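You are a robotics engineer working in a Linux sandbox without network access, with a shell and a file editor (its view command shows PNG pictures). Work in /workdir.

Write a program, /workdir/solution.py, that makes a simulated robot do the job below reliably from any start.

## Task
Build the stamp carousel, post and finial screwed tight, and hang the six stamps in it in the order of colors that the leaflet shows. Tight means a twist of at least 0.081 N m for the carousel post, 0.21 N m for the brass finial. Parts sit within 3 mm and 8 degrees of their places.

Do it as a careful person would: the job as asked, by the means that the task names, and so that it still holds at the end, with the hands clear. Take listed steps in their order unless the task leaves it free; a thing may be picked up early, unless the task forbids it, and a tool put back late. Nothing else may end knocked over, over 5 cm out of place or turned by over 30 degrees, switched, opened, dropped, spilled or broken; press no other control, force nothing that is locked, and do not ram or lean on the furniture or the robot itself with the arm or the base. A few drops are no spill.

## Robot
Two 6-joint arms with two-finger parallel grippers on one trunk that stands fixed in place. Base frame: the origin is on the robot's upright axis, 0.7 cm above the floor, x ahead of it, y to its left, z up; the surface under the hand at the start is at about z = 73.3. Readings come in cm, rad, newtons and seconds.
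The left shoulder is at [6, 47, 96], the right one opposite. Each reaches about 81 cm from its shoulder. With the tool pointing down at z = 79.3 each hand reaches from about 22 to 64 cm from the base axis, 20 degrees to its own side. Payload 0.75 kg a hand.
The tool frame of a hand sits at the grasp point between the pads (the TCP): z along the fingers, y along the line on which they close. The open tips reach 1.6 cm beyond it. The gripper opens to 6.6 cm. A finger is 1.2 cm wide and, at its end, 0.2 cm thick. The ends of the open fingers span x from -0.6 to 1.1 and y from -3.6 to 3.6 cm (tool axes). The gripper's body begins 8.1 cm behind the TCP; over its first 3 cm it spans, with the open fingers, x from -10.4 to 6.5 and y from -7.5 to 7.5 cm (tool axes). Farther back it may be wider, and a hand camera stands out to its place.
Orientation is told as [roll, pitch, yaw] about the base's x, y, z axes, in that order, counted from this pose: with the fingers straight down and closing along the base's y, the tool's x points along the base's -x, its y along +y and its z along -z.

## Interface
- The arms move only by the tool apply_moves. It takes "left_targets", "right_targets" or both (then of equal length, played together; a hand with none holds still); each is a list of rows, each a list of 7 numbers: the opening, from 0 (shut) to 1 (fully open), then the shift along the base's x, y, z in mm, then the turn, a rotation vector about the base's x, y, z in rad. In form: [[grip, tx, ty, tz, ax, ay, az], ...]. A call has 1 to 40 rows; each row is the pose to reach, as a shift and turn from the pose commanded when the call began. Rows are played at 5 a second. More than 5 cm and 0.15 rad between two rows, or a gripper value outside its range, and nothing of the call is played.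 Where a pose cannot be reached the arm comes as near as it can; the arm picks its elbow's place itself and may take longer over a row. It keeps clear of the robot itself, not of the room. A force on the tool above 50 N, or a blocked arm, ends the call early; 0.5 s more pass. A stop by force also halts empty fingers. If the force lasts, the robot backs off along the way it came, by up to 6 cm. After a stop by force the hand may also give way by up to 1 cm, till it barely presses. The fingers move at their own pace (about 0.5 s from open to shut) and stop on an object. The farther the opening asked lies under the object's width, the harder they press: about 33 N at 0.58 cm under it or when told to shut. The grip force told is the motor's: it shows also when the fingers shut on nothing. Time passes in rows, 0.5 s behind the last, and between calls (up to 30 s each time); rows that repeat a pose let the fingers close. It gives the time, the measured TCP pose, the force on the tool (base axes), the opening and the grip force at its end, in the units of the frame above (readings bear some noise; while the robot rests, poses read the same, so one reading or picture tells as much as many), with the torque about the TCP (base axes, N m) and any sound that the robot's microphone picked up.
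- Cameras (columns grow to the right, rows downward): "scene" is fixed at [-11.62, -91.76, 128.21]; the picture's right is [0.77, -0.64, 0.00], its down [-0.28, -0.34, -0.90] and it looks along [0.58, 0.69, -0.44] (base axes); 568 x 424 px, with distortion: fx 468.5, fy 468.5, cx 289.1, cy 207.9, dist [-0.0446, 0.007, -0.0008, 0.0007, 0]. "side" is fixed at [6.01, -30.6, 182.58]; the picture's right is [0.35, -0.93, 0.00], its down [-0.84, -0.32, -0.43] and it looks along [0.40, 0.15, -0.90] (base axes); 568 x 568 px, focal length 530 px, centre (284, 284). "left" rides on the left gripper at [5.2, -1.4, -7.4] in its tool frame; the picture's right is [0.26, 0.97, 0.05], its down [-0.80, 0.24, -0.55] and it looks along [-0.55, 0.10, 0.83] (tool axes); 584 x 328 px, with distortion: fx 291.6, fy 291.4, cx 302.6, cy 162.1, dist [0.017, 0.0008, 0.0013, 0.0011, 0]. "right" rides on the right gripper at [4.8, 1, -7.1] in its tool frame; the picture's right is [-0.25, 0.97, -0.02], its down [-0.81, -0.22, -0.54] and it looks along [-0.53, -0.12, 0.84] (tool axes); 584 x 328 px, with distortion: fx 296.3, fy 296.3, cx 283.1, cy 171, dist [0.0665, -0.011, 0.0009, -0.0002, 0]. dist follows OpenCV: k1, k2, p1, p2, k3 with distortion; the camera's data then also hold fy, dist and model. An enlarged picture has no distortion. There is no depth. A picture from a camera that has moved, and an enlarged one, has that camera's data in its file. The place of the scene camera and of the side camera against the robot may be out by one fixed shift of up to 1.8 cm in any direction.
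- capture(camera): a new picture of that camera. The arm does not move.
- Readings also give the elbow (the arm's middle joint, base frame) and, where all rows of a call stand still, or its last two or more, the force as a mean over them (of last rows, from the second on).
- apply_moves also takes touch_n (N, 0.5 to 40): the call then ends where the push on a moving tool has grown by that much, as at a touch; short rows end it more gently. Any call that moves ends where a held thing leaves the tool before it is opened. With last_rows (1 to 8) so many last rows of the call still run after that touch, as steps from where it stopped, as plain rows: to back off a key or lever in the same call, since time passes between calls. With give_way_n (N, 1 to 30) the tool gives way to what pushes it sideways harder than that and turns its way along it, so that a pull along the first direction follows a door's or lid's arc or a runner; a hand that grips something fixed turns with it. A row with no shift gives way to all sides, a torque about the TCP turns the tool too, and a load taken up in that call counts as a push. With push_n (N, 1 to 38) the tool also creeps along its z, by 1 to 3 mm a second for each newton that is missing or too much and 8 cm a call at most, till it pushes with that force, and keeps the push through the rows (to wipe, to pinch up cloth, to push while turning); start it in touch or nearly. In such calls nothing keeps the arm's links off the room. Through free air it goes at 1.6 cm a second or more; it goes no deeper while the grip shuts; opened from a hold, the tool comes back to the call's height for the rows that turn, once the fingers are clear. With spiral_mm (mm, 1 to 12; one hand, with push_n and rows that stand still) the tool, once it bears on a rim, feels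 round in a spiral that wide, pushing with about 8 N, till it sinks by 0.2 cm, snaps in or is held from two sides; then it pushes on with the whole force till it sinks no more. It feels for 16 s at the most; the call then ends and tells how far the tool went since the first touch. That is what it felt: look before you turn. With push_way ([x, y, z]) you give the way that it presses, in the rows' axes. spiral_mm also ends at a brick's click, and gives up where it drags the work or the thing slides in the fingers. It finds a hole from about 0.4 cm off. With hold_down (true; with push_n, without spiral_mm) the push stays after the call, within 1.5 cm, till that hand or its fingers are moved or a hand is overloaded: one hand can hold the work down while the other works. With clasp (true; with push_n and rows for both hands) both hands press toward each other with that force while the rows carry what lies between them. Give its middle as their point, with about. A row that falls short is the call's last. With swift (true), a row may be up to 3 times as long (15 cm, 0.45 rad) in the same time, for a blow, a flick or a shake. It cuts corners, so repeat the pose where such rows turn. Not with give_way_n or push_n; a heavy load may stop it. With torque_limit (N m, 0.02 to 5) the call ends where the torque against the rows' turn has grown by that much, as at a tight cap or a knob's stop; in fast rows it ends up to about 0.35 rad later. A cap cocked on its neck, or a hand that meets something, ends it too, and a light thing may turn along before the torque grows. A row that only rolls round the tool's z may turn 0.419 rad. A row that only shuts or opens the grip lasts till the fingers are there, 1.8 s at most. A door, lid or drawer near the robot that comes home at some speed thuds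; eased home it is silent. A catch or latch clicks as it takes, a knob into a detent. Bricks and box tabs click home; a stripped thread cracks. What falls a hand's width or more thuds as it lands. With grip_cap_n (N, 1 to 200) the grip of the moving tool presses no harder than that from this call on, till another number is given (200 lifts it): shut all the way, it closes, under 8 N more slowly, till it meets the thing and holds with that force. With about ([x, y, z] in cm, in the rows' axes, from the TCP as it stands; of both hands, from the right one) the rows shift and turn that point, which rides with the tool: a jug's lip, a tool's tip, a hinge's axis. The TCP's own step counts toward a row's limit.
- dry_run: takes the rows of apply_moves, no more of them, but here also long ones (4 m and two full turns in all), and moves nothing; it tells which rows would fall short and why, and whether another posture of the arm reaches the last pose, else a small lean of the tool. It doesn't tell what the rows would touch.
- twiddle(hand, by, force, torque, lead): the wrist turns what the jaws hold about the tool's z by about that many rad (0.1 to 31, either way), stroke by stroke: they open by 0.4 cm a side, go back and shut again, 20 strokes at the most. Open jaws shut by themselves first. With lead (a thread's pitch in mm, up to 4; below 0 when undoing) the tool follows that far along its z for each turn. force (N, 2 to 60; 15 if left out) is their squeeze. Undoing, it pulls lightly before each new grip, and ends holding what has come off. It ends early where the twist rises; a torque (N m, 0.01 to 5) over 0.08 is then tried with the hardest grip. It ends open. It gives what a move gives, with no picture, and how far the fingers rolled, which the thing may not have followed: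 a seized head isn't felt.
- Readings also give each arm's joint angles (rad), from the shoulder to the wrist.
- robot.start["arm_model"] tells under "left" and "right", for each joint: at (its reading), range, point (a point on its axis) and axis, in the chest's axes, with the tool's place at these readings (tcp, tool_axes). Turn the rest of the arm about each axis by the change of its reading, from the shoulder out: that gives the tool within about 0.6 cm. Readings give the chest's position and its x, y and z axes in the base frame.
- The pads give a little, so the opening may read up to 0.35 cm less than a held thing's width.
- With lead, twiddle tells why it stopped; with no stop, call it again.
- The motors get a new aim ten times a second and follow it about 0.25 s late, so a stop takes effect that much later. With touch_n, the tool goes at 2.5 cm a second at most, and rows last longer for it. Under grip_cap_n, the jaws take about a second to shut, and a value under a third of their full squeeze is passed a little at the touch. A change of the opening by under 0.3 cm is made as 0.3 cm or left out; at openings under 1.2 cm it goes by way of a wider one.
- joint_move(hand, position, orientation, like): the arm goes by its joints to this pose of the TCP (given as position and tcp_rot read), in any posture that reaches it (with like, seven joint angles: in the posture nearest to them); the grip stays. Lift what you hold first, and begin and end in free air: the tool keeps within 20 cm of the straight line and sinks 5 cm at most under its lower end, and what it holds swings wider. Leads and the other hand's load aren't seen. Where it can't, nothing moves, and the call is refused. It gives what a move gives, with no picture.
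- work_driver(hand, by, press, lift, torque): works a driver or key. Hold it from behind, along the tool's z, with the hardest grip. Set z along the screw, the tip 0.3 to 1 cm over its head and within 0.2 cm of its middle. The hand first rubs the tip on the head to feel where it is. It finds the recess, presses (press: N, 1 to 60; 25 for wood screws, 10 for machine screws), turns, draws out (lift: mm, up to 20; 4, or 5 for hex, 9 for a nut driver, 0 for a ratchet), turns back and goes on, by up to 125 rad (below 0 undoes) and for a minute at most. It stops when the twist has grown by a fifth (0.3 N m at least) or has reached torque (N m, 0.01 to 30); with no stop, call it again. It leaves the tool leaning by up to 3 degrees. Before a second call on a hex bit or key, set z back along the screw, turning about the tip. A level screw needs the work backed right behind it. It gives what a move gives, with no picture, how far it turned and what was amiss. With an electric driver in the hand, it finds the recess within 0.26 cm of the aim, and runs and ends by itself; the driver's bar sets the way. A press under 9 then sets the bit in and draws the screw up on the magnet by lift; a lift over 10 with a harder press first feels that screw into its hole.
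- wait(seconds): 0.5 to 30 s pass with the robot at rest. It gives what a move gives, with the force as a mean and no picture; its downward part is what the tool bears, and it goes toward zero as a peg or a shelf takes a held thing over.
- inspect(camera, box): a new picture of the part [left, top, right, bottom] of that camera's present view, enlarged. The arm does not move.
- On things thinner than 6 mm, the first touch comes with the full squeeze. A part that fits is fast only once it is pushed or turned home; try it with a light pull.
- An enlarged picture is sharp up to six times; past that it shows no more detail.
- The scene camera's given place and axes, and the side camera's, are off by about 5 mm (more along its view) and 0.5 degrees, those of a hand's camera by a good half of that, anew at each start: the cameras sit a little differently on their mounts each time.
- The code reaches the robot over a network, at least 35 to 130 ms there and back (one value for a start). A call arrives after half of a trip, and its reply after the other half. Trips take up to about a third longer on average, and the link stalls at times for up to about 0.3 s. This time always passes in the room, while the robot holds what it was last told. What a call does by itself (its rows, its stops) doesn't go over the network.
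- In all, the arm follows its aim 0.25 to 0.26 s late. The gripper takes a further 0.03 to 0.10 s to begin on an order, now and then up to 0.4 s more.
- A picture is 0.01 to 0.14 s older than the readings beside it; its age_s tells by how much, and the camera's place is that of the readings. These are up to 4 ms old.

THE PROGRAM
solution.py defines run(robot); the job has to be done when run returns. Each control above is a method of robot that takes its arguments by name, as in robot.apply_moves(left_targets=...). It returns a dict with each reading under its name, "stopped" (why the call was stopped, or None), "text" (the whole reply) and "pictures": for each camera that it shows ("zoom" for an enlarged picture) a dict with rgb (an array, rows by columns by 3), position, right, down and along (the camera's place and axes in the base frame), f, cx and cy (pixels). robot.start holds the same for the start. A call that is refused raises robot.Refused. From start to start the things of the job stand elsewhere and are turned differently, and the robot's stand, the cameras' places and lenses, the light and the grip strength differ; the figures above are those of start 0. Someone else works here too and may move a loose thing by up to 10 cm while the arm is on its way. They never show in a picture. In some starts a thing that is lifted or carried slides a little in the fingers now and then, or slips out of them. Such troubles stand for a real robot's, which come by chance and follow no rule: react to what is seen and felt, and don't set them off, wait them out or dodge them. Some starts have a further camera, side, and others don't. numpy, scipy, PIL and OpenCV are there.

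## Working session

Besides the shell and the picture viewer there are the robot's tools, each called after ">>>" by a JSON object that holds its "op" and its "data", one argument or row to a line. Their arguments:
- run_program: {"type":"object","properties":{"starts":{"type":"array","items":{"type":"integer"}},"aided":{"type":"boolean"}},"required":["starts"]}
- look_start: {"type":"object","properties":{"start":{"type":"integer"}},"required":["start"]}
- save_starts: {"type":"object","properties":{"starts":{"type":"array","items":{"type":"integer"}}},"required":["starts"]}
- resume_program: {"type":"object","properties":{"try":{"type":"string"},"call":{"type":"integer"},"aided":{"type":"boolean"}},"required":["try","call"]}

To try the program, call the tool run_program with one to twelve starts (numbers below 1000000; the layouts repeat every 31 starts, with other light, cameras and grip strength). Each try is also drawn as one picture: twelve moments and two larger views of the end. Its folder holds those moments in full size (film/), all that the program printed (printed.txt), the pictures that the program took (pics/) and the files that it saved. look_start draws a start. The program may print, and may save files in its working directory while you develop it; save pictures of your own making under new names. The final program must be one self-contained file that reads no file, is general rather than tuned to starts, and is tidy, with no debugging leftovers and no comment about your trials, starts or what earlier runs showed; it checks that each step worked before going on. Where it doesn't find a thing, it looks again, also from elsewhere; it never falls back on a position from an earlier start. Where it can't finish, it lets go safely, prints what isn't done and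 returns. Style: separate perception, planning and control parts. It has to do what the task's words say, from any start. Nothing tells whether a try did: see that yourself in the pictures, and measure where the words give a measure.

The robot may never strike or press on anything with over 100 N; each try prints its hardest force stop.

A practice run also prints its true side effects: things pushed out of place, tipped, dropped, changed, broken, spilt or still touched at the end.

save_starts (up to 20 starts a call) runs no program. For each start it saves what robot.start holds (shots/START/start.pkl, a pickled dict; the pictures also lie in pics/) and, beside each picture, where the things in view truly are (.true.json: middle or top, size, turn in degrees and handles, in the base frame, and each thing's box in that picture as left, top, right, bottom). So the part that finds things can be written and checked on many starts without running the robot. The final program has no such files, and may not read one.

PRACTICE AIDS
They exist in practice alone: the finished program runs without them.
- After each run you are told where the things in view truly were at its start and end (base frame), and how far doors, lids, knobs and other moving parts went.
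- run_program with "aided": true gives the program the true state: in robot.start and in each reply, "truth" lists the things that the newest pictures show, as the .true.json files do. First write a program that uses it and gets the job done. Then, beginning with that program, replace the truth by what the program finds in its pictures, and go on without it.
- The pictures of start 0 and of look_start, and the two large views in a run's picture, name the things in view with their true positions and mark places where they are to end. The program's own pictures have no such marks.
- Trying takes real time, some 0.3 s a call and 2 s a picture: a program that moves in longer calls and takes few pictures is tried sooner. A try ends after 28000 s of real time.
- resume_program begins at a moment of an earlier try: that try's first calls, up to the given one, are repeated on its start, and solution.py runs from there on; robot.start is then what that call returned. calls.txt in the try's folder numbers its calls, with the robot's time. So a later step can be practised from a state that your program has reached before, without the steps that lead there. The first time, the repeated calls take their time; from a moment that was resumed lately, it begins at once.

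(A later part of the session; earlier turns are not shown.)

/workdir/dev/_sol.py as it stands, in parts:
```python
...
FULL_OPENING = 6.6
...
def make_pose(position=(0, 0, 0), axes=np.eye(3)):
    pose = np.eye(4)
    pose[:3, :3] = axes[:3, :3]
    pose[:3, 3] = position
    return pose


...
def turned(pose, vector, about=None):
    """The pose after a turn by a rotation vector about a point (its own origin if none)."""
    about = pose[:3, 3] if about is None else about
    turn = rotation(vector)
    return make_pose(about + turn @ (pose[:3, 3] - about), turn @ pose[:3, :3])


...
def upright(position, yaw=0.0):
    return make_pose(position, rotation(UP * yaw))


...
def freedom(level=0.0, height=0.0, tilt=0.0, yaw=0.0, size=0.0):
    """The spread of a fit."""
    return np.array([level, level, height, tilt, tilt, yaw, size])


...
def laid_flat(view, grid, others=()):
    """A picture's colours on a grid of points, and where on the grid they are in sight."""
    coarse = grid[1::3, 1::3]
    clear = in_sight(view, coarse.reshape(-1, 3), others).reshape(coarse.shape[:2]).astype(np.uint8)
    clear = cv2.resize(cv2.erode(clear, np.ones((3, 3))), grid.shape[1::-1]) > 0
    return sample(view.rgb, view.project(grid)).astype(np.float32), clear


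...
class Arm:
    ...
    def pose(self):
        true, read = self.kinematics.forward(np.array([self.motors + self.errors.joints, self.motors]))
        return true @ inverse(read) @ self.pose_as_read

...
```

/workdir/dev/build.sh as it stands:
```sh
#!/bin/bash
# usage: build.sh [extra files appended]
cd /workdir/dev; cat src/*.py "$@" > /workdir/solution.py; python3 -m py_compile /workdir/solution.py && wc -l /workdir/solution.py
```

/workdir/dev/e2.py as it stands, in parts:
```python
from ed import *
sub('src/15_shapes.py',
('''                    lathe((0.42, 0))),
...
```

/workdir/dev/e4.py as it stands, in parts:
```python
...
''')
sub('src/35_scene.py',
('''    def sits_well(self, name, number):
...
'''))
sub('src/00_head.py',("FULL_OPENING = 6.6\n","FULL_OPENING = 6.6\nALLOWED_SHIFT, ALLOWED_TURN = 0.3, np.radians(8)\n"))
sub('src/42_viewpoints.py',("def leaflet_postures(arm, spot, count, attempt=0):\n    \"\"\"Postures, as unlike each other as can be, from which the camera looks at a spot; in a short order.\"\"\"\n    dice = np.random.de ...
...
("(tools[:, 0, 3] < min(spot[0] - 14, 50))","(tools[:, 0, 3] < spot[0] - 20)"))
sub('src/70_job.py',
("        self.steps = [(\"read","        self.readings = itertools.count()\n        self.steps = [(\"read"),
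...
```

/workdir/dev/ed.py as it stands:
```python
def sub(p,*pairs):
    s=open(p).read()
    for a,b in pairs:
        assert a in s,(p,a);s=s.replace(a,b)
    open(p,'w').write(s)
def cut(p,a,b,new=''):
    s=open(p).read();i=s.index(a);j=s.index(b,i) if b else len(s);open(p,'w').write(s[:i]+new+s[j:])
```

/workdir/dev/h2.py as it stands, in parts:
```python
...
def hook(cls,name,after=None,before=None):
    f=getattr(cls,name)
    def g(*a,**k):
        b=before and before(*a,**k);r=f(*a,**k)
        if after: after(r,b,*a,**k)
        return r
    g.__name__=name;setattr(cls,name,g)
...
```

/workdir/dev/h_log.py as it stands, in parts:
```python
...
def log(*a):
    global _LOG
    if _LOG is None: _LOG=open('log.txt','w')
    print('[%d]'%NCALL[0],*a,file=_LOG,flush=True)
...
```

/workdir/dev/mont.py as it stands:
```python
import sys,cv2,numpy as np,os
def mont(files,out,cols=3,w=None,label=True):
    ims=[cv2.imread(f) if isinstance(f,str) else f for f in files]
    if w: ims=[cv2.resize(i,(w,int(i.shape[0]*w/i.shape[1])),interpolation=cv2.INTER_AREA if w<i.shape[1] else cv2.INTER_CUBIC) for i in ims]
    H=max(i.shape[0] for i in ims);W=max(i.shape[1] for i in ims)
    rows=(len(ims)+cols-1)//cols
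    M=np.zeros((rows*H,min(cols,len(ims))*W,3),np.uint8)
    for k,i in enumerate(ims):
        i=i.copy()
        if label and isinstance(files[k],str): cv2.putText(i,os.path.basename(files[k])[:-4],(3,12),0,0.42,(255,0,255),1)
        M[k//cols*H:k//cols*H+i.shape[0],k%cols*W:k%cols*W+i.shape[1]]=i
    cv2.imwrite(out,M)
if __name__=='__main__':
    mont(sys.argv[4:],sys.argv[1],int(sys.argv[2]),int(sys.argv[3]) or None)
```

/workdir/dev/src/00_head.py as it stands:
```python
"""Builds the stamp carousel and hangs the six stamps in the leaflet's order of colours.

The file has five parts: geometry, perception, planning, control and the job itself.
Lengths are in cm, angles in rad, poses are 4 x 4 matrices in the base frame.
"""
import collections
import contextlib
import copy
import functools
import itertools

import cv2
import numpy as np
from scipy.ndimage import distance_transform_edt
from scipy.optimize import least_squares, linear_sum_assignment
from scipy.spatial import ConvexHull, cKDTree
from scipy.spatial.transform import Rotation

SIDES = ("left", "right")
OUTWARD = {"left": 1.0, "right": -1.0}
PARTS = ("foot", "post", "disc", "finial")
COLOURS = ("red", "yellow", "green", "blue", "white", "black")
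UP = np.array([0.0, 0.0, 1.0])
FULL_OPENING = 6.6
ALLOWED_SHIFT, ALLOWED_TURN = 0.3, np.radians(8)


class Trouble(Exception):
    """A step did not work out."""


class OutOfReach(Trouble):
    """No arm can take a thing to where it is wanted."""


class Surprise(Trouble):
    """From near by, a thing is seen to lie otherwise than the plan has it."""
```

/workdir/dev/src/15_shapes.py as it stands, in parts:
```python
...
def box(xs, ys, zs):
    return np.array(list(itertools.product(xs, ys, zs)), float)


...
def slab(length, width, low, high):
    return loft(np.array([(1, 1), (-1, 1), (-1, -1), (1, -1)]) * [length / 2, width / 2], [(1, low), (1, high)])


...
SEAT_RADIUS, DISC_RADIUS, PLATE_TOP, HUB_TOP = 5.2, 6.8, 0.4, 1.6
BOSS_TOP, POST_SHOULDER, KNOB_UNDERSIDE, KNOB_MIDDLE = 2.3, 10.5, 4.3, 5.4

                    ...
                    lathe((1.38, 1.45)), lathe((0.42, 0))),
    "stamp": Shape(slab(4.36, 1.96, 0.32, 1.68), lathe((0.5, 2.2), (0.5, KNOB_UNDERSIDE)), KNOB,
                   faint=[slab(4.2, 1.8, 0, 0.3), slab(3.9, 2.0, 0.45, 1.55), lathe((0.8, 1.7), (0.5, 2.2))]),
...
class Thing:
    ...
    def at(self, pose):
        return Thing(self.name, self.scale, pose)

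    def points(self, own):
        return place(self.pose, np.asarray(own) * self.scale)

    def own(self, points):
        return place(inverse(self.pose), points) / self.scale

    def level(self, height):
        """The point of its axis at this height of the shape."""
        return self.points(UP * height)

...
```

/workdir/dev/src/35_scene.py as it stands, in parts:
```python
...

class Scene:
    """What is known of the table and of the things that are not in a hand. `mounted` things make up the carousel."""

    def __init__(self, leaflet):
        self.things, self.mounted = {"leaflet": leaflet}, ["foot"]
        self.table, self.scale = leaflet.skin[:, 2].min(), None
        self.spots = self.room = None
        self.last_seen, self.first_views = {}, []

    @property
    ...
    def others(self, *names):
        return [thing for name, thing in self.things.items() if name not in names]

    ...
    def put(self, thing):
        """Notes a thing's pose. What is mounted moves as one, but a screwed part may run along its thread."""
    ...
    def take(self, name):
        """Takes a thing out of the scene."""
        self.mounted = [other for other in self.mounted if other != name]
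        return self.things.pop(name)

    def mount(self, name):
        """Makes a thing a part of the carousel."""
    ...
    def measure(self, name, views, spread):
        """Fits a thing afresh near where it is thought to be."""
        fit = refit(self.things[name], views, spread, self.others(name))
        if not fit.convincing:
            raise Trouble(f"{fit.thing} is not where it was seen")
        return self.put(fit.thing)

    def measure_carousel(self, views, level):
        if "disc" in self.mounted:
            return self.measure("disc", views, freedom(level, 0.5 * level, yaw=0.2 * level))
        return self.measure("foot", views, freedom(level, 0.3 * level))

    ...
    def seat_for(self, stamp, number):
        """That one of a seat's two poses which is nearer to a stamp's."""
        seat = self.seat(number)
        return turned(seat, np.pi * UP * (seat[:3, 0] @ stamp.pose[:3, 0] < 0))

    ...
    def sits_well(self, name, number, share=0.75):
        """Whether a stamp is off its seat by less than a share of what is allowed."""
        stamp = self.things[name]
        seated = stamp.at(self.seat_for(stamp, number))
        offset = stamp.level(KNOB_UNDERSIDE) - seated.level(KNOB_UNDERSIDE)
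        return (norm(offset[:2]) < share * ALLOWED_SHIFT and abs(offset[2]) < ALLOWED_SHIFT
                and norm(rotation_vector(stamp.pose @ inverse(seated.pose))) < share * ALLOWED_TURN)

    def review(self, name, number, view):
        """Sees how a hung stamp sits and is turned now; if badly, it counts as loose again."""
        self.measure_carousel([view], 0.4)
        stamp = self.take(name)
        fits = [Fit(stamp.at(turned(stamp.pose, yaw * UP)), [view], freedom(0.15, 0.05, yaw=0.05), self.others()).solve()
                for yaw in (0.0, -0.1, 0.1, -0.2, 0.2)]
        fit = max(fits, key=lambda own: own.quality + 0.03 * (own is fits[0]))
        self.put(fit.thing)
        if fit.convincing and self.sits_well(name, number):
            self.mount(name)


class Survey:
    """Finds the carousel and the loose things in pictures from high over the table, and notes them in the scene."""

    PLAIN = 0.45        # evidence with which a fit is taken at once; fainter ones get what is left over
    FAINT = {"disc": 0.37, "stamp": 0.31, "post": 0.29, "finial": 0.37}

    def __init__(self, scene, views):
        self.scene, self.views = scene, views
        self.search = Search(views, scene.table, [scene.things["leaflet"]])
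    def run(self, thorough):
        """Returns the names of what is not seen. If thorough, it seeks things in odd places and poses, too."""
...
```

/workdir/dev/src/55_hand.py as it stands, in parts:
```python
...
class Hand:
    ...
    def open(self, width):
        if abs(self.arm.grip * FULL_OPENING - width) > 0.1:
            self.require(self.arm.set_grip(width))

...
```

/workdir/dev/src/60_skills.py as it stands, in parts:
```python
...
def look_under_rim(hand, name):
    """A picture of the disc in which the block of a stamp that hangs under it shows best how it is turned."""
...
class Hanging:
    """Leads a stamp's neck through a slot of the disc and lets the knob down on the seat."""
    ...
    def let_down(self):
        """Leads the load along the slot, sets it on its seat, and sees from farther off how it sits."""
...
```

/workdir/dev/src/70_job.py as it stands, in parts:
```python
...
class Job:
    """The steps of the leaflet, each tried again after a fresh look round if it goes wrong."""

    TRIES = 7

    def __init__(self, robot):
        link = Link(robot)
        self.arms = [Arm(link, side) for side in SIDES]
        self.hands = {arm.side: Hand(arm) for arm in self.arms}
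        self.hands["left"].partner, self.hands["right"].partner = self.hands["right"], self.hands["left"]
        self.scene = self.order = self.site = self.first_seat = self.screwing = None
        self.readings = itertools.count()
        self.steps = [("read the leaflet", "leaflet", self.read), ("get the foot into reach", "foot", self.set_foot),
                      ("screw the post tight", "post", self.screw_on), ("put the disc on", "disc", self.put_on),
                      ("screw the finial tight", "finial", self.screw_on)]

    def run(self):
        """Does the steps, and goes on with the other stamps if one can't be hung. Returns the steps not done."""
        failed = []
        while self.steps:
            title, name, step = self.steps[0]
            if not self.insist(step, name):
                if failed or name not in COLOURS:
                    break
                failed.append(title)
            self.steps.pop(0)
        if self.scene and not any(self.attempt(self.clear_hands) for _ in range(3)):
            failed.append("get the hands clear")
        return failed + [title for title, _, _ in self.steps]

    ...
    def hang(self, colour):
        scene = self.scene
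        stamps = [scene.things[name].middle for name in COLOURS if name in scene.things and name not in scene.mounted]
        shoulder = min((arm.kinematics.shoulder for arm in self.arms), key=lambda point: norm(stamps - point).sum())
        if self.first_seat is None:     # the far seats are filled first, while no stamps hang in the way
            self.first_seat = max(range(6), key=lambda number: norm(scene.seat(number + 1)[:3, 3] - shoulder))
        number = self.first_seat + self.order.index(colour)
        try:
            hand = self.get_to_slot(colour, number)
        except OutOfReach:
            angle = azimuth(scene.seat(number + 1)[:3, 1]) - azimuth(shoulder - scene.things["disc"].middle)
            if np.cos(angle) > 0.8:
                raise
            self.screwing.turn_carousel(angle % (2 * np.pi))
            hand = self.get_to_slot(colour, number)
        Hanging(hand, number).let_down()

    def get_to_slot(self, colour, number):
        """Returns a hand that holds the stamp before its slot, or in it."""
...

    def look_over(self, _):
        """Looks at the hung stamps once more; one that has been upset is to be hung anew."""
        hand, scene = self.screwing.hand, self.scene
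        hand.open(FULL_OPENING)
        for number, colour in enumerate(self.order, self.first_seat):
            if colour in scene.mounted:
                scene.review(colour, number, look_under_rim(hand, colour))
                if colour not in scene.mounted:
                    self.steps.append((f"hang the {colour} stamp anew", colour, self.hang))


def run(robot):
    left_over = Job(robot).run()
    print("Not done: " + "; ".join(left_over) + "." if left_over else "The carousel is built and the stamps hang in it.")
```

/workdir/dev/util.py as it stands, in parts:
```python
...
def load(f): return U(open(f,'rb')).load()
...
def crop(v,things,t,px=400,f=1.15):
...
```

```bash
cd /workdir/dev && ls ../runs | tail -3 && grep -v "move err\|disc p" ../runs/042_start25/log.txt | cut -c1-150 | head -120
```

```text
041_start36
041_start45
042_start25
[990] STEP look the carousel over cpu 1
[992]    go left [-0.09 -0.39  2.03  0.    1.4  -0.  ] [ 0.2 -0.7  1.5]
[993]    go right [ 0.82  0.81  0.7   0.    1.63 -2.57] [-1.3 -0.2  0.4]
[995]    fit q0.60 s0.7 green p[44.35 -6.27 82.25] lean[ 0. -0.] yaw-76 s1.017 d [-1.   0.9  0.2] vsT [ 2 -1  1] Tyaw -68 tilt 0
[995]    fit q0.61 s0.7 green p[44.35 -6.27 82.26] lean[ 0. -0.] yaw-77 s1.017 d [-0.9  0.9  0.2] vsT [ 3 -1  1] Tyaw -68 tilt 0
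[995]    fit q0.67 s0.7 green p[44.39 -6.27 82.27] lean[ 0. -0.] yaw-68 s1.017 d [-0.6  0.9  0.4] vsT [ 3 -1  1] Tyaw -68 tilt 0
[995]    fit q0.58 s0.6 green p[44.35 -6.28 82.25] lean[-0. -0.] yaw-87 s1.017 d [-0.9  0.9  0.2] vsT [ 3 -1  1] Tyaw -68 tilt 0
[995]    fit q0.66 s0.7 green p[44.38 -6.27 82.26] lean[ 0. -0.] yaw-67 s1.017 d [-0.6  0.9  0.3] vsT [ 3 -1  1] Tyaw -68 tilt 0
[995]    SITS False [-0.2  0.1 -1. ] [ 0.  -0.   7.5] TRUE tan -0.1 rad 1.0 dz -1.5 yaw 7 tilt 0
[996]    go right [ 0.77  0.59  1.1   0.    1.45 -1.59] [ 0.3 -1.2 -0.2]
[998]    fit q0.89 s0.8 yellow p[ 42.95 -11.56  82.29] lean[ 0. -0.] yaw43 s1.017 d [-0.  -0.5 -0. ] vsT [ 2 -2  1] Tyaw -137 tilt 0
[998]    fit q0.89 s0.8 yellow p[ 42.95 -11.56  82.29] lean[ 0. -0.] yaw43 s1.017 d [-0.  -0.6 -0. ] vsT [ 2 -2  1] Tyaw -137 tilt 0
[998]    fit q0.92 s0.8 yellow p[ 42.95 -11.56  82.29] lean[ 0. -0.] yaw44 s1.017 d [-0.1 -0.5 -0. ] vsT [ 2 -2  1] Tyaw -137 tilt 0
[998]    fit q0.75 s0.7 yellow p[ 42.93 -11.55  82.27] lean[-0. -0.] yaw35 s1.017 d [-0.2 -0.4 -0.2] vsT [ 2 -2  1] Tyaw -137 tilt 0
[998]    fit q0.69 s0.7 yellow p[ 42.93 -11.54  82.26] lean[ 0. -0.] yaw56 s1.017 d [-0.2 -0.4 -0.3] vsT [ 2 -1  1] Tyaw -137 tilt 0
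[998]    SITS True [ 0.4  0.6 -0.6] [ 0.   0.  -1.1] TRUE tan -0.0 rad 0.9 dz -1.5 yaw -2 tilt 0
[999]    go right [ 0.82  0.41  1.39  0.    1.34 -0.47] [-0.1  0.3  0.2]
[1001]    fit q0.78 s0.8 red p[ 37.71 -12.93  82.27] lean[-0. -0.] yaw-21 s1.017 d [ 0.3 -0.7  0.3] vsT [ 2 -1  1] Tyaw 159 tilt 0
[1001]    fit q0.75 s0.8 red p[ 37.71 -12.92  82.28] lean[-0. -0.] yaw-22 s1.017 d [ 0.3 -0.7  0.4] vsT [ 2 -1  1] Tyaw 159 tilt 0
[1001]    fit q0.71 s0.7 red p[ 37.73 -12.89  82.27] lean[ 0. -0.] yaw-14 s1.017 d [ 0.5 -0.3  0.3] vsT [ 2 -1  1] Tyaw 159 tilt 0
[1001]    fit q0.69 s0.7 red p[ 37.74 -12.86  82.25] lean[-0. -0.] yaw-29 s1.017 d [ 0.6 -0.   0.1] vsT [ 2 -1  1] Tyaw 159 tilt 0
[1001]    fit q0.71 s0.6 red p[ 37.73 -12.88  82.27] lean[ 0. -0.] yaw-5 s1.017 d [ 0.4 -0.2  0.3] vsT [ 2 -1  1] Tyaw 159 tilt 0
[1001]    SITS True [-0.2  0.8 -0.3] [ 0.   0.  -5.7] TRUE tan 0.1 rad 1.0 dz -1.5 yaw -6 tilt 0
[1002]    go right [ 0.94  0.43  1.37 -0.    1.34  0.69] [0.2 0.  0.7]
[1004]    fit q0.40 s0.7 black p[33.97 -8.98 82.28] lean[ 0. -0.] yaw100 s1.017 d [0.2 0.  0.1] vsT [ 2 -1  1] Tyaw -75 tilt 0
[1004]    fit q0.46 s0.6 black p[33.99 -8.98 82.27] lean[-0. -0.] yaw92 s1.017 d [0.4 0.1 0.1] vsT [ 2 -1  1] Tyaw -75 tilt 0
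[1004]    fit q0.41 s0.8 black p[33.89 -9.01 82.26] lean[ 0. -0.] yaw105 s1.017 d [-0.6 -0.2 -0. ] vsT [ 1 -1  1] Tyaw -75 tilt 0
[1004]    fit q0.43 s0.6 black p[33.95 -8.99 82.29] lean[-0. -0.] yaw88 s1.017 d [-0.  -0.1  0.3] vsT [ 1 -1  1] Tyaw -75 tilt 0
[1004]    fit q0.45 s0.8 black p[33.89 -9.01 82.27] lean[ 0. -0.] yaw106 s1.017 d [-0.5 -0.3  0. ] vsT [ 1 -1  1] Tyaw -75 tilt 0
[1004]    SITS False [ 0.4 -0.7 -0.6] [  0.    0.  -12.8] TRUE tan 0.6 rad -0.2 dz -1.5 yaw 0 tilt 0
[1005]    go right [ 0.97  0.62  1.05 -0.    1.48  1.76] [ 0.5  0.3 -0.1]
[1007]    fit q0.85 s0.7 white p[35.33 -3.78 82.37] lean[ 0. -0.] yaw44 s1.017 d [-0.1  0.5  0.5] vsT [0 1 2] Tyaw -136 tilt 0
[1007]    fit q0.82 s0.7 white p[35.34 -3.78 82.37] lean[ 0. -0.] yaw43 s1.017 d [-0.   0.5  0.5] vsT [0 1 2] Tyaw -136 tilt 0
[1007]    fit q0.88 s0.7 white p[35.33 -3.78 82.37] lean[ 0. -0.] yaw44 s1.017 d [-0.   0.5  0.5] vsT [0 1 2] Tyaw -136 tilt 0
[1007]    fit q0.70 s0.6 white p[35.36 -3.81 82.35] lean[-0. -0.] yaw33 s1.017 d [0.2 0.2 0.3] vsT [1 1 2] Tyaw -136 tilt 0
[1007]    fit q0.68 s0.6 white p[35.36 -3.81 82.35] lean[ 0. -0.] yaw55 s1.017 d [0.2 0.1 0.2] vsT [1 1 2] Tyaw -136 tilt 0
[1007]    SITS True [0.5 0.  0.6] [-0.   0.  -0.5] TRUE tan 0.7 rad -1.2 dz -1.5 yaw -1 tilt 0
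[1008]    go right [ 0.91  0.85  0.63 -0.    1.66  2.77] [-1.   0.7  0.9]
[1010]    fit q0.77 s0.8 blue p[40.61 -2.41 82.26] lean[ 0. -0.] yaw164 s1.017 d [-0.9  0.2  0.3] vsT [2 0 1] Tyaw 164 tilt 0
[1010]    fit q0.74 s0.8 blue p[40.61 -2.41 82.26] lean[ 0. -0.] yaw164 s1.017 d [-0.9  0.2  0.4] vsT [2 0 1] Tyaw 164 tilt 0
[1010]    fit q0.80 s0.8 blue p[40.61 -2.41 82.27] lean[ 0. -0.] yaw164 s1.017 d [-0.9  0.2  0.4] vsT [2 0 1] Tyaw 164 tilt 0
[1010]    fit q0.62 s0.7 blue p[40.6  -2.43 82.26] lean[-0. -0.] yaw155 s1.017 d [-1.  -0.   0.3] vsT [2 0 1] Tyaw 164 tilt 0
[1010]    fit q0.67 s0.6 blue p[40.59 -2.45 82.25] lean[ 0. -0.] yaw176 s1.017 d [-1.  -0.3  0.2] vsT [ 2 -1  1] Tyaw 164 tilt 0
[1010]    SITS True [ 0.2  0.8 -0.7] [ 0.   0.  -0.8] TRUE tan 1.0 rad 1.3 dz -1.5 yaw -1 tilt 0
[1011] STEP hang the green stamp anew cpu 3
[1013]    go right [ 0.85  0.41  1.44 -0.1   0.91  0.25] [0.2 0.3 1.4]
[1015]    fit q0.47 s0.2 green p[44.25 -6.3  82.03] lean[ 0. -0.] yaw-67 s1.017 d [-1.4 -0.3 -2.4] vsT [ 2 -1 -2] Tyaw -68 tilt 0
[1015]    fit q0.60 s0.2 green p[44.34 -6.25 81.92] lean[ 0. -0.] yaw-69 s1.017 d [-0.5  0.2 -3.5] vsT [ 2 -1 -3] Tyaw -68 tilt 0
[1019]    fit q0.67 s0.3 green p[44.21 -6.33 82.09] lean[ 0. -0.] yaw-69 s1.017 d [-1.3 -0.7  1.7] vsT [ 1 -1 -1] Tyaw -68 tilt 0
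[1025]    settle True 6 [-0.1  0.3 -0.2]
[1026]    shut -0.13 right p[44.22 -6.29 88.62] lean[17.51 12.48] F[ 0.  -0.1 -2. ] M[ 0.14 -0.25  0.1 ] w2.41 g31
[1030]    fit q0.60 s0.2 green p[44.27 -6.28 83.01] lean[1.59 0.72] yaw-76 s1.017 d [ 0.7  0.4 -0.2] vsT [ 2  0 -2] Tyaw -74 tilt 0
[1030]    in hand [ 0.3  -0.01  1.03] [-22.9  -0.1 -52.5] w 2.41
[1032]    settle True 2 [-0.4 -0.2 -0. ]
[1039]    go right [ 1.09  0.25  1.68 -0.28  0.89  0.72] [-0.6  0.2  0.6]
[1041]    fit q0.85 s0.2 green p[44.23 -6.31 82.09] lean[0.12 0.07] yaw-75 s1.017 d [ 1.7  0.7 -1.3] vsT [ 2 -1 -1] Tyaw -74 tilt 0
[1041]    SITS True [ 0.2  1.5 -1.9] [-0.1  0.1 -0.3] TRUE tan -0.3 rad 0.0 dz -1.5 yaw 1 tilt 0
[1042] STEP hang the black stamp anew cpu 5
[1043]    go right [0.93 0.44 1.33 0.   1.37 0.37] [-0.4 -0.4  0. ]
[1045]    fit q0.46 s0.5 black p[33.91 -9.06 82.4 ] lean[-0. -0.] yaw92 s1.017 d [-0.8 -0.8  1.2] vsT [ 1 -1  2] Tyaw -74 tilt 0
[1045]    fit q0.53 s0.7 black p[33.82 -9.13 82.68] lean[ 0. -0.] yaw106 s1.017 d [-1.7 -1.5  4.1] vsT [ 0 -1  5] Tyaw -74 tilt 0
[1049]    fit q0.41 s1.2 black p[33.91 -9.05 82.32] lean[-0. -0.] yaw93 s1.017 d [-0.   0.1 -0.7] vsT [ 1 -1  1] Tyaw -74 tilt 0
[1049]    fit q0.49 s1.5 black p[33.9  -9.06 82.32] lean[ 0. -0.] yaw105 s1.017 d [-0.1 -0.  -0.8] vsT [ 1 -1  1] Tyaw -74 tilt 0
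[1050]    settle True 1 [ 0.3 -0.5 -0.2]
[1051]    shut -0.16 right p[34.24 -8.9  88.62] lean[0.08 0.09] F[-0.2 -0.7  3.3] M[-0.01 -0.19  0.05] w2.38 g31
[1055]    fit q0.28 s0.5 black p[33.92 -9.07 83.04] lean[-0.32  0.07] yaw105 s1.017 d [-0.2  0.1 -0.5] vsT [ 1 -1  0] Tyaw -62 tilt 0
[1055]    fit q0.44 s0.6 black p[34.04 -8.87 83.04] lean[-1.74 -2.25] yaw111 s1.017 d [ 0.1  0.7 -0.6] vsT [1 0 0] Tyaw -62 tilt 0
[1055]    fit q0.27 s0.5 black p[33.95 -9.09 82.83] lean[1.12 0.84] yaw104 s1.017 d [0.9 0.3 0.9] vsT [ 2  0 -2] Tyaw -62 tilt 0
[1055]    fit q0.28 s0.6 black p[33.98 -9.03 82.51] lean[1.72 1.76] yaw105 s1.017 d [1.6 1.5 1.2] vsT [ 3  1 -5] Tyaw -62 tilt 0
[1055]    in hand [0.4  0.02 0.87] [  2.7  -0.5 -57.2] w 2.38
[1061]    settle True 6 [ 0.4  0.3 -0.5]
[1068]    go right [0.97 0.57 1.11 0.01 1.51 0.28] [ 0.6 -0.4 -0.8]
[1070]    fit q0.42 s1.1 black p[33.96 -9.1  82.3 ] lean[0.17 0.14] yaw106 s1.017 d [-0.1 -0.4 -0.1] vsT [ 2 -1  1] Tyaw -68 tilt 0
[1070]    fit q0.54 s1.2 black p[33.94 -9.11 82.34] lean[0.15 0.16] yaw112 s1.017 d [-0.3 -0.5  0.4] vsT [ 2 -1  2] Tyaw -68 tilt 0
[1070]    SITS True [ 0.1 -0.5 -0.5] [-0.1  0.2  0.8] TRUE tan -0.3 rad 0.0 dz -1.5 yaw 7 tilt 0
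[1073]    go right [-0.09 -0.39  2.03 -0.    1.4   0.  ] [ 0.7  1.1 -1.2]
[1073] END []
[1074] VERDICT worst mm/yaw/tilt [1.1 7.  0. ] order [1 1 1 1 1]
```

```bash
cd /workdir/dev && cat > t28.py <<'E'
from util import *
d=sorted(glob.glob('/workdir/runs/%s*'%sys.argv[1]),key=len)[0];V={v.number:v for v in load(d+'/views.pkl')}
ims=[];raw=[]
for a in sys.argv[2:]:
    k,i=map(int,a.split(':'));v=V[k];st=[t for t in v.fits if t.kind=='stamp'];disc=[t for t in v.fits if t.kind=='disc'][:1]
    ims.append(crop(v,[st[i]]+disc,st[i],380,1.0));raw.append(crop(v,[],st[i],380,1.0))
mont(raw+ims,'../view/a.png',len(ims),380)
E
OMP_NUM_THREADS=1 python3 t28.py 042_start25 995:2 998:0 1004:1 1004:4
```

```text
(no output)
```

View /workdir/view/a.png

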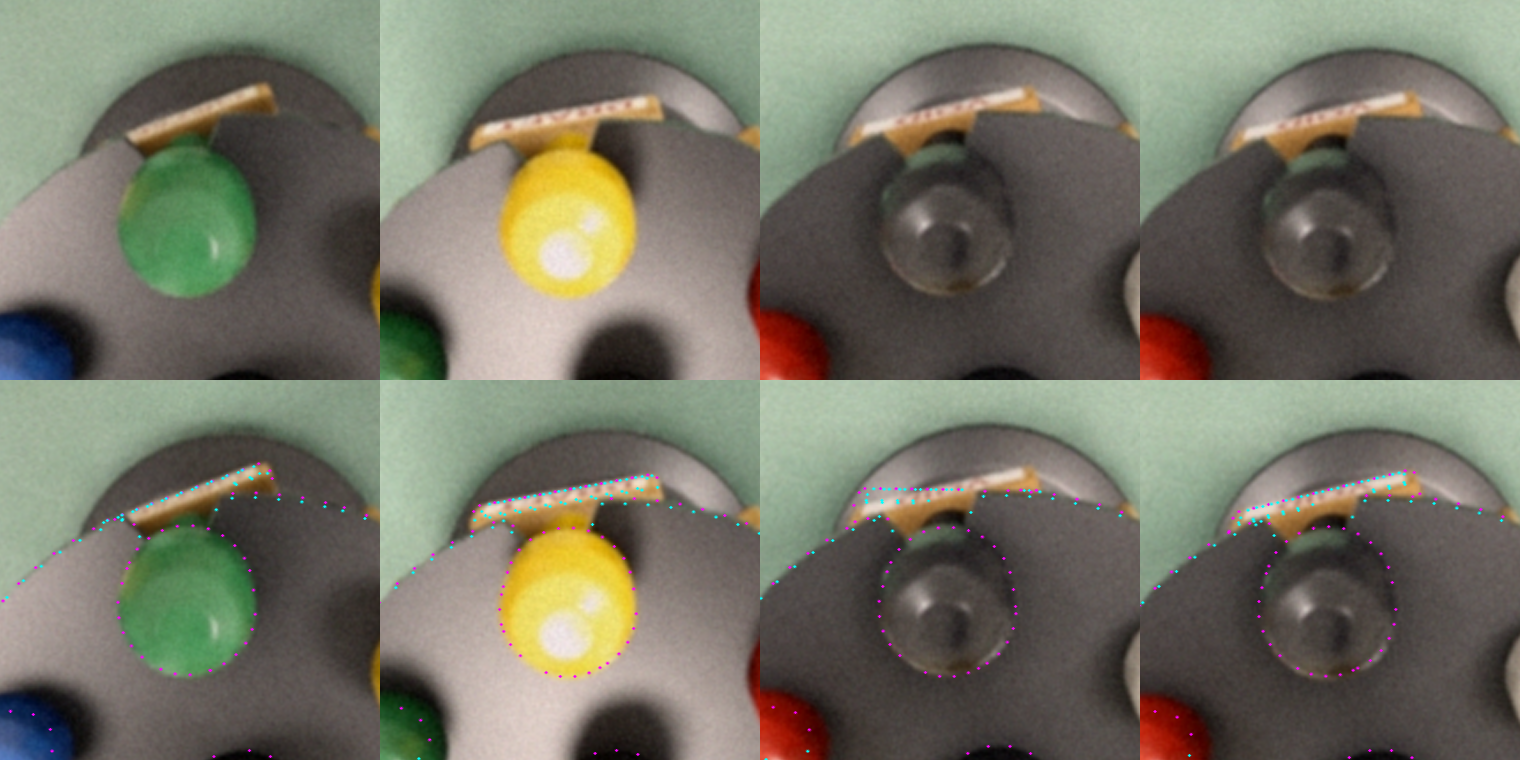

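```bash
cd /workdir/dev && grep -n -A8 "^def laid_flat\|^def sample" src/*.py | cut -d- -f3- | head -30; python3 - <<'E'
from ed import *
sub('src/00_head.py',('import distance_transform_edt','import distance_transform_edt, rotate'))
sub('src/15_shapes.py',('BOSS_TOP, POST_SHOULDER, KNOB_UNDERSIDE, KNOB_MIDDLE = 2.3, 10.5, 4.3, 5.4','BOSS_TOP, POST_SHOULDER, BLOCK_TOP, KNOB_UNDERSIDE, KNOB_MIDDLE = 2.3, 10.5, 1.68, 4.3, 5.4'),
 ('slab(4.36, 1.96, 0.32, 1.68)','slab(4.36, 1.96, 0.32, BLOCK_TOP)'))
sub('src/35_scene.py',('''class Scene:
''','''def block_turn(view, stamp, others):
    """By how much the long edges on the near side of an upright stamp's block are turned against its pose."""
    xs, ys = np.arange(-1.9, 1.9, 0.03), np.arange(-0.8, 0.8, 0.03) + 1.2 * np.sign(stamp.own(view.eye)[1])
    image, mask = laid_flat(view, stamp.points(box(xs, ys, [BLOCK_TOP])).reshape(len(xs), -1, 3), others)
    rise = np.gradient(image, axis=1) * cv2.erode(mask.astype(np.uint8), np.ones((7, 7)))[..., None]
    return np.radians(max(np.arange(-25, 25.5, 0.5),
                          key=lambda angle: np.sum(rotate(rise, -angle, order=1).sum(axis=0) ** 2) - abs(angle)))


class Scene:
'''))
cut('src/35_scene.py','    def review(self, name, number, view):','class Survey:','''    def review(self, name, number, view):
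        """Sees how a hung stamp sits and is turned now; if badly, it counts as loose again."""
        self.measure_carousel([view], 0.4)
        stamp = self.take(name)
        stamp = stamp.at(make_pose(stamp.level(0), self.seat_for(stamp, number)))
        self.put(stamp.at(turned(stamp.pose, block_turn(view, stamp, self.others()) * UP)))
        with contextlib.suppress(Trouble):
            self.measure(name, [view], freedom(0.15, 0.05))
            if self.sits_well(name, number):
                self.mount(name)


''')
E
cat > t29.py <<'E'
from util import *
d='/workdir/runs/042_start25';V={v.number:v for v in load(d+'/views.pkl')}
for k,true in ((995,-68),(998,-137),(1001,159),(1004,-75),(1007,-136),(1010,164)):
    v=V[k];st=[t for t in v.fits if t.kind=='stamp'][0];disc=[t for t in v.fits if t.kind=='disc'][:1];o=[]
    t0=time.time()
    for e in (-15,-8,0,8,15):
        s=st.at(upright(st.pose[:3,3],np.radians(true+e)));o.append(np.degrees(block_turn(v,s,disc))+e)
    print(k,st.name,np.array(o),'%.2f'%((time.time()-t0)/5))
E
OMP_NUM_THREADS=1 python3 t29.py
```

```text
src/20_views.py:83:def sample(image, pixels, how=cv2.INTER_LINEAR):
    """Image values at an array of pixel positions; zero outside."""
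    grid = np.asarray(pixels, np.float32)
    values = cv2.remap(image, grid.reshape(grid.shape[0], -1, 2), None, how)
    return values.reshape(grid.shape[:-1] + image.shape[2:])


def peak_offset(before, peak, after):
    """Where a parabola through three neighbouring values has its top."""

src/30_leaflet.py:9:def laid_flat(view, grid, others=()):
    """A picture's colours on a grid of points, and where on the grid they are in sight."""
    coarse = grid[1::3, 1::3]
    clear = in_sight(view, coarse.reshape(-1, 3), others).reshape(coarse.shape[:2]).astype(np.uint8)
    clear = cv2.resize(cv2.erode(clear, np.ones((3, 3))), grid.shape[1::-1]) > 0
    return sample(view.rgb, view.project(grid)).astype(np.float32), clear


def masked_median(images, masks):
995 green [-3.  -2.  -1.  -1.  -0.5] 0.07
998 yellow [-0.   0.   0.   0.5  0.5] 0.07
1001 red [-0.5 -0.5  0.   0.   0. ] 0.07
1004 black [0.5 0.5 0.  1.  1. ] 0.07
1007 white [-0.5 -0.5  0.   0.   0.5] 0.07
1010 blue [-0.5 -0.5  0.   0.   0. ] 0.07
```

```bash
cd /workdir/dev && python3 - <<'E'
from ed import *
sub('src/35_scene.py',(' * cv2.erode(mask.astype(np.uint8), np.ones((7, 7)))[..., None]',' * mask[..., None]'))
cut('src/70_job.py','    def look_over(self, _):','def run(robot):','''    def look_over(self, _):
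        """Looks at each hung stamp once more; those that sit badly are to be hung anew, and looked over again."""
        hand, scene, repairs = self.screwing.hand, self.scene, []
        hand.open(FULL_OPENING)
        for number, colour in enumerate(self.order, self.first_seat):
            if colour in self.hung:
                if colour in scene.mounted:
                    scene.review(colour, number, look_under_rim(hand, colour))
                if colour not in scene.mounted:
                    repairs.append((f"hang the {colour} stamp anew", colour, self.hang))
        self.steps += repairs + self.steps[:1] * bool(repairs)


''')
sub('src/70_job.py',('''        self.readings = itertools.count()
''','''        self.readings, self.hung = itertools.count(), set()
'''),('''    TRIES = 7
''','''    TRIES, MOST_STEPS = 7, 28
'''),
('''        failed = []
        while self.steps:
''','''        failed, count = [], itertools.count()
        while self.steps and next(count) < self.MOST_STEPS:
'''),
('''        number = self.first_seat + self.order.index(colour)
''','''        number = self.first_seat + self.order.index(colour)
        self.hung.discard(colour)
'''),
('''        Hanging(hand, number).let_down()
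''','''        Hanging(hand, number).let_down()
        self.hung.add(colour)
'''))
E
OMP_NUM_THREADS=1 python3 t29.py
cat > h_yaw.py <<'E'

_done=set();_dice=np.random.default_rng(os.getpid())
def _pert(s,*a):
    n=s.hand.load.name
    if n not in _done:
        _done.add(n);y=_dice.choice([0,0,0,-10,10,4]);log('PERTURB',n,y);s.scene.__dict__.setdefault('yy',{})[n]=np.radians(y)
hook(Hanging,'let_down',lambda r,b,s:s.scene.yy.clear(),_pert)
_sf=Scene.seat_for
Scene.seat_for=lambda s,t,n:turned(_sf(s,t,n),s.__dict__.get('yy',{}).get(t.name,0)*UP)
E
: > resume.txt; ./build.sh h_log.py h2.py h_yaw.py
```

```text
995 green [-0.5 -0.5  0.   0.   0. ] 0.07
998 yellow [-0.   0.   0.   0.5  0.5] 0.07
1001 red [-0.5 -0.5  0.   0.   0. ] 0.07
1004 black [0.5 0.5 0.  0.5 0.5] 0.07
1007 white [-0.5 -0.5  0.   0.   0. ] 0.07
1010 blue [-0.5 -0.5  0.   0.   0. ] 0.07
2650 /workdir/solution.py
```

>>> {"op": "run_program", "data": {
  "starts": [31,32,33,34,37,38],
  "aided": true
}}

```text
start 31: the program ran to its end; ended at 1953 s after 1184 calls; force stops 0; side effects: none; picture: runs/043_start31/film.png
truly, at the start (base frame, cm): carousel foot middle [41.5, -10.5, 74.8], turned -56.0 degrees; stamp holder disc middle [53.6, -54.1, 74.7], turned -151.0 degrees; red office stamp middle [44.9, 0.1, 74.4], turned 150.0 degrees; yellow office stamp middle [51.8, 17.3, 74.4], turned 91.0 degrees; green office stamp middle [54.3, 22.8, 76.6], turned -153.0 degrees; blue office stamp middle [53.2, 29.7, 76.6], turned 101.0 degrees; white office stamp middle [41.7, 15.1, 77.2], turned 178.0 degrees; black office stamp middle [31.6, 7.0, 77.2], turned 109.0 degrees; carousel post middle [37.3, -43.5, 80.2], turned -133.0 degrees; brass finial middle [28.4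, -44.3, 74.2], turned 45.0 degrees; stamp board middle [36.3, 14.5, 73.6], turned -79.0 degrees; carousel leaflet middle [65.5, -14.5, 86.5], turned -87.0 degrees; carousel board middle [46.8, -51.5, 74.0], turned -94.0 degrees
truly, at the end (base frame, cm): carousel foot middle [30.5, -9.1, 74.8], turned -62.0 degrees; stamp holder disc middle [30.5, -9.1, 86.9], turned -90.0 degrees; red office stamp middle [44.9, 0.1, 74.4], turned 150.0 degrees; yellow office stamp middle [51.8, 17.3, 74.4], turned 91.0 degrees; green office stamp middle [54.3, 22.8, 76.6], turned -153.0 degrees; blue office stamp middle [53.2, 29.7, 76.6], turned 101.0 degrees; white office stamp middle [41.7, 15.1, 77.2], turned 178.0 degrees; black office stamp middle [31.6, 7.0, 77.2], turned 109.0 degrees; carousel post middle [30.5, -9.1, 82.1], turned -168.0 degrees; brass finial middle [28.4, -44.3, 74.2], turned 45.0 degrees; carousel board middle [46.8, -51.5, 74.0], turned -94.0 degrees
Trouble the finial is not where it was seen
Trouble not found: the finial
Trouble the finial is not where it was seen
Trouble not found: the finial
Trouble not found: the finial
Trouble not found: the finial
Trouble not found: the finial
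left: ['screw the finial tight', 'hang the green stamp', 'hang the yellow stamp', 'hang the red stamp', 'hang the black stamp', 'hang the white stamp', 'hang the blue stamp', 'look the carousel over'] worst mm/yaw/tilt [398.6  87.   87. ] order [0 0 0 0 0]

start 32: the program ran to its end; ended at 1379 s after 915 calls; force stops 0; side effects: none; picture: runs/043_start32/film.png
truly, at the start (base frame, cm): carousel foot middle [45.9, -0.9, 75.8], turned 128.0 degrees; stamp holder disc middle [62.9, -37.3, 75.7], turned 1.0 degrees; red office stamp middle [50.8, 31.6, 78.3], turned -109.0 degrees; yellow office stamp middle [42.1, 30.3, 78.3], turned 105.0 degrees; green office stamp middle [29.2, 38.0, 77.7], turned 162.0 degrees; blue office stamp middle [45.8, 37.7, 78.3], turned -136.0 degrees; white office stamp middle [32.3, 20.9, 77.7], turned -140.0 degrees; black office stamp middle [51.4, 18.7, 77.7], turned -131.0 degrees; carousel post middle [41.4, -24.6, 81.4], turned 139.0 degrees; brass finial middle [38.1, -25.3, 75.8], turned 16.0 degrees; stamp board middle [48.1, 31.7, 74.5], turned -84.0 degrees; carousel leaflet middle [73.9, 6.6, 87.5], turned -84.0 degrees
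truly, at the end (base frame, cm): carousel foot middle [36.3, -6.2, 75.8], turned 119.0 degrees; stamp holder disc middle [36.3, -6.2, 88.4], turned 29.0 degrees; red office stamp middle [36.2, -11.6, 86.8], turned 179.0 degrees; yellow office stamp middle [40.9, -9.0, 86.8], turned 57.0 degrees; green office stamp middle [41.2, -3.5, 86.9], turned -63.0 degrees; blue office stamp middle [36.5, -0.9, 86.8], turned -2.0 degrees; white office stamp middle [31.7, -3.5, 86.8], turned -118.0 degrees; black office stamp middle [31.6, -8.8, 86.8], turned -58.0 degrees; carousel post middle [36.3, -6.2, 83.3], turned 46.0 degrees; brass finial middle [36.3, -6.2, 90.2], turned -113.0 degrees; stamp board middle [48.1, 31.7, 74.5], turned -84.0 degrees; carousel board middle [51.6, -32.7, 75.0], turned -86.0 degrees
left: [] worst mm/yaw/tilt [2.5 3.  1. ] order [1 1 1 1 1]

start 33: the program ran to its end; ended at 1477 s after 1042 calls; force stops 0; side effects: none; picture: runs/043_start33/film.png
truly, at the start (base frame, cm): carousel foot middle [45.2, -9.0, 75.2], turned -59.0 degrees; stamp holder disc middle [54.8, -46.7, 75.1], turned 25.0 degrees; red office stamp middle [59.3, 23.6, 77.6], turned -28.0 degrees; yellow office stamp middle [35.7, 15.9, 74.9], turned -101.0 degrees; green office stamp middle [54.4, 24.8, 77.6], turned 67.0 degrees; blue office stamp middle [55.8, 11.0, 77.6], turned -28.0 degrees; white office stamp middle [52.3, 34.8, 77.0], turned 143.0 degrees; black office stamp middle [33.0, 13.6, 77.0], turned 13.0 degrees; carousel post middle [36.5, -37.3, 80.4], turned 108.0 degrees; brass finial middle [58.8, -34.8, 74.7], turned -19.0 degrees; stamp board middle [50.1, 18.0, 74.0], turned -88.0 degrees; carousel leaflet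 middle [74.6, -11.6, 87.0], turned -88.0 degrees; carousel board middle [42.5, -44.1, 74.5], turned -83.0 degrees
truly, at the end (base frame, cm): carousel foot middle [36.1, -5.7, 75.2], turned -94.0 degrees; stamp holder disc middle [36.2, -5.7, 86.9], turned -5.0 degrees; red office stamp middle [33.3, -9.8, 85.5], turned -34.0 degrees; yellow office stamp middle [38.3, -10.2, 85.5], turned 25.0 degrees; green office stamp middle [41.1, -6.1, 85.5], turned 89.0 degrees; blue office stamp middle [39.0, -1.6, 85.5], turned -34.0 degrees; white office stamp middle [34.0, -1.2, 85.5], turned 25.0 degrees; black office stamp middle [31.1, -5.3, 85.5], turned 87.0 degrees; carousel post middle [36.1, -5.7, 82.2], turned -10.0 degrees; brass finial middle [36.1, -5.7, 88.6], turned -134.0 degrees; carousel board middle [42.5, -44.1, 74.5], turned -83.0 degrees
left: [] worst mm/yaw/tilt [1.5 4.  0. ] order [1 1 1 1 1]

start 34: the program ran to its end; ended at 1357 s after 958 calls; force stops 0; side effects: none; picture: runs/043_start34/film.png
truly, at the start (base frame, cm): carousel foot middle [45.2, -14.6, 76.0], turned 91.0 degrees; stamp holder disc middle [49.4, -38.9, 75.9], turned 87.0 degrees; red office stamp middle [30.3, 7.6, 77.9], turned 56.0 degrees; yellow office stamp middle [56.4, 9.7, 77.9], turned 8.0 degrees; green office stamp middle [36.7, 21.9, 78.5], turned 84.0 degrees; blue office stamp middle [35.5, 27.9, 78.5], turned 104.0 degrees; white office stamp middle [38.6, 34.5, 78.5], turned 36.0 degrees; black office stamp middle [55.7, 26.2, 77.9], turned -58.0 degrees; carousel post middle [34.7, -34.2, 81.6], turned -174.0 degrees; brass finial middle [32.8, -27.6, 76.1], turned -54.0 degrees; stamp board middle [40.8, 25.0,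 74.7], turned -87.0 degrees
truly, at the end (base frame, cm): carousel foot middle [34.2, -8.5, 76.0], turned 76.0 degrees; stamp holder disc middle [34.1, -8.5, 88.4], turned 111.0 degrees; red office stamp middle [30.9, -12.7, 86.9], turned -40.0 degrees; yellow office stamp middle [36.1, -13.4, 86.9], turned 21.0 degrees; green office stamp middle [39.4, -9.3, 86.9], turned -99.0 degrees; blue office stamp middle [37.5, -4.4, 86.9], turned 142.0 degrees; white office stamp middle [32.2, -3.6, 86.9], turned 21.0 degrees; black office stamp middle [28.9, -7.7, 86.9], turned -99.0 degrees; carousel post middle [34.2, -8.5, 83.4], turned -83.0 degrees; brass finial middle [34.2, -8.5, 90.2], turned 138.0 degrees; carousel board middle [42.2, -41.5, 75.2], turned -96.0 degrees; stamp board middle [40.7, 25.0, 74.7], turned -87.0 degrees
Trouble the foot is not where it was seen
left: [] worst mm/yaw/tilt [1.5 1.  0. ] order [1 1 1 1 1]

start 37: the program ran to its end; ended at 1251 s after 915 calls; force stops 0; side effects: none; picture: runs/043_start37/film.png
truly, at the start (base frame, cm): carousel foot middle [43.0, -22.3, 75.6], turned -106.0 degrees; stamp holder disc middle [48.7, -43.3, 75.5], turned 154.0 degrees; red office stamp middle [52.5, 23.5, 77.4], turned 122.0 degrees; yellow office stamp middle [31.2, 8.5, 77.4], turned 121.0 degrees; green office stamp middle [49.8, 16.6, 78.0], turned 138.0 degrees; blue office stamp middle [32.1, 20.1, 78.0], turned -164.0 degrees; white office stamp middle [39.7, 2.6, 78.0], turned 111.0 degrees; black office stamp middle [29.9, 29.3, 77.4], turned -36.0 degrees; carousel post middle [37.6, -41.8, 80.9], turned 67.0 degrees; brass finial middle [43.4, -55.8, 75.7], turned 109.0 degrees; stamp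 board middle [42.4, 14.9, 74.4], turned -71.0 degrees; carousel board middle [44.3, -50.7, 74.9], turned -83.0 degrees; carousel leaflet middle [72.1, -4.8, 87.4], turned -85.0 degrees
truly, at the end (base frame, cm): carousel foot middle [33.0, -8.5, 75.6], turned -145.0 degrees; stamp holder disc middle [33.0, -8.4, 87.4], turned -178.0 degrees; red office stamp middle [30.7, -13.0, 86.0], turned 153.0 degrees; yellow office stamp middle [35.7, -12.7, 86.0], turned -144.0 degrees; green office stamp middle [38.0, -8.2, 86.0], turned 92.0 degrees; blue office stamp middle [35.3, -4.0, 86.0], turned -23.0 degrees; white office stamp middle [30.3, -4.2, 86.0], turned -147.0 degrees; black office stamp middle [28.0, -8.6, 86.0], turned 96.0 degrees; carousel post middle [33.0, -8.5, 82.7], turned -23.0 degrees; brass finial middle [33.0, -8.5, 89.1], turned -180.0 degrees; carousel board middle [44.3, -50.7, 74.9], turned -83.0 degrees
left: [] worst mm/yaw/tilt [1.8 5.  0. ] order [1 1 1 1 1]

start 38: the program ran to its end; ended at 1157 s after 868 calls; force stops 0; side effects: none; picture: runs/043_start38/film.png
truly, at the start (base frame, cm): carousel foot middle [45.1, -2.2, 76.2], turned 99.0 degrees; stamp holder disc middle [47.4, -36.3, 76.0], turned 83.0 degrees; red office stamp middle [36.1, 9.7, 78.6], turned 137.0 degrees; yellow office stamp middle [40.9, 15.3, 78.6], turned 162.0 degrees; green office stamp middle [56.0, 32.1, 77.9], turned -90.0 degrees; blue office stamp middle [47.2, 28.0, 78.6], turned -99.0 degrees; white office stamp middle [42.6, 9.1, 78.6], turned 173.0 degrees; black office stamp middle [28.6, 31.0, 78.6], turned 150.0 degrees; carousel post middle [31.9, -37.1, 81.5], turned 172.0 degrees; brass finial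 middle [33.2, -53.8, 76.2], turned -176.0 degrees; carousel leaflet middle [69.3, -9.4, 87.9], turned -91.0 degrees; stamp board middle [36.6, 19.6, 75.0], turned -91.0 degrees; carousel board middle [40.3, -47.1, 75.4], turned -92.0 degrees
truly, at the end (base frame, cm): carousel foot middle [31.2, -5.5, 76.2], turned 90.0 degrees; stamp holder disc middle [31.2, -5.5, 88.0], turned 115.0 degrees; red office stamp middle [28.3, -9.7, 86.6], turned 150.0 degrees; yellow office stamp middle [33.3, -10.2, 86.6], turned -153.0 degrees; green office stamp middle [36.2, -6.0, 86.6], turned -95.0 degrees; blue office stamp middle [34.1, -1.4, 86.6], turned 146.0 degrees; white office stamp middle [29.0, -0.9, 86.6], turned -151.0 degrees; black office stamp middle [26.0, -5.1, 86.6], turned -95.0 degrees; carousel post middle [31.2, -5.5, 83.2], turned 101.0 degrees; brass finial middle [31.2, -5.5, 89.8], turned 25.0 degrees; carousel board middle [40.3, -47.1, 75.4], turned -92.0 degrees; stamp board middle [36.6, 19.6, 75.0], turned -91.0 degrees
left: [] worst mm/yaw/tilt [1.6 5.  0. ] order [1 1 1 1 1]
```

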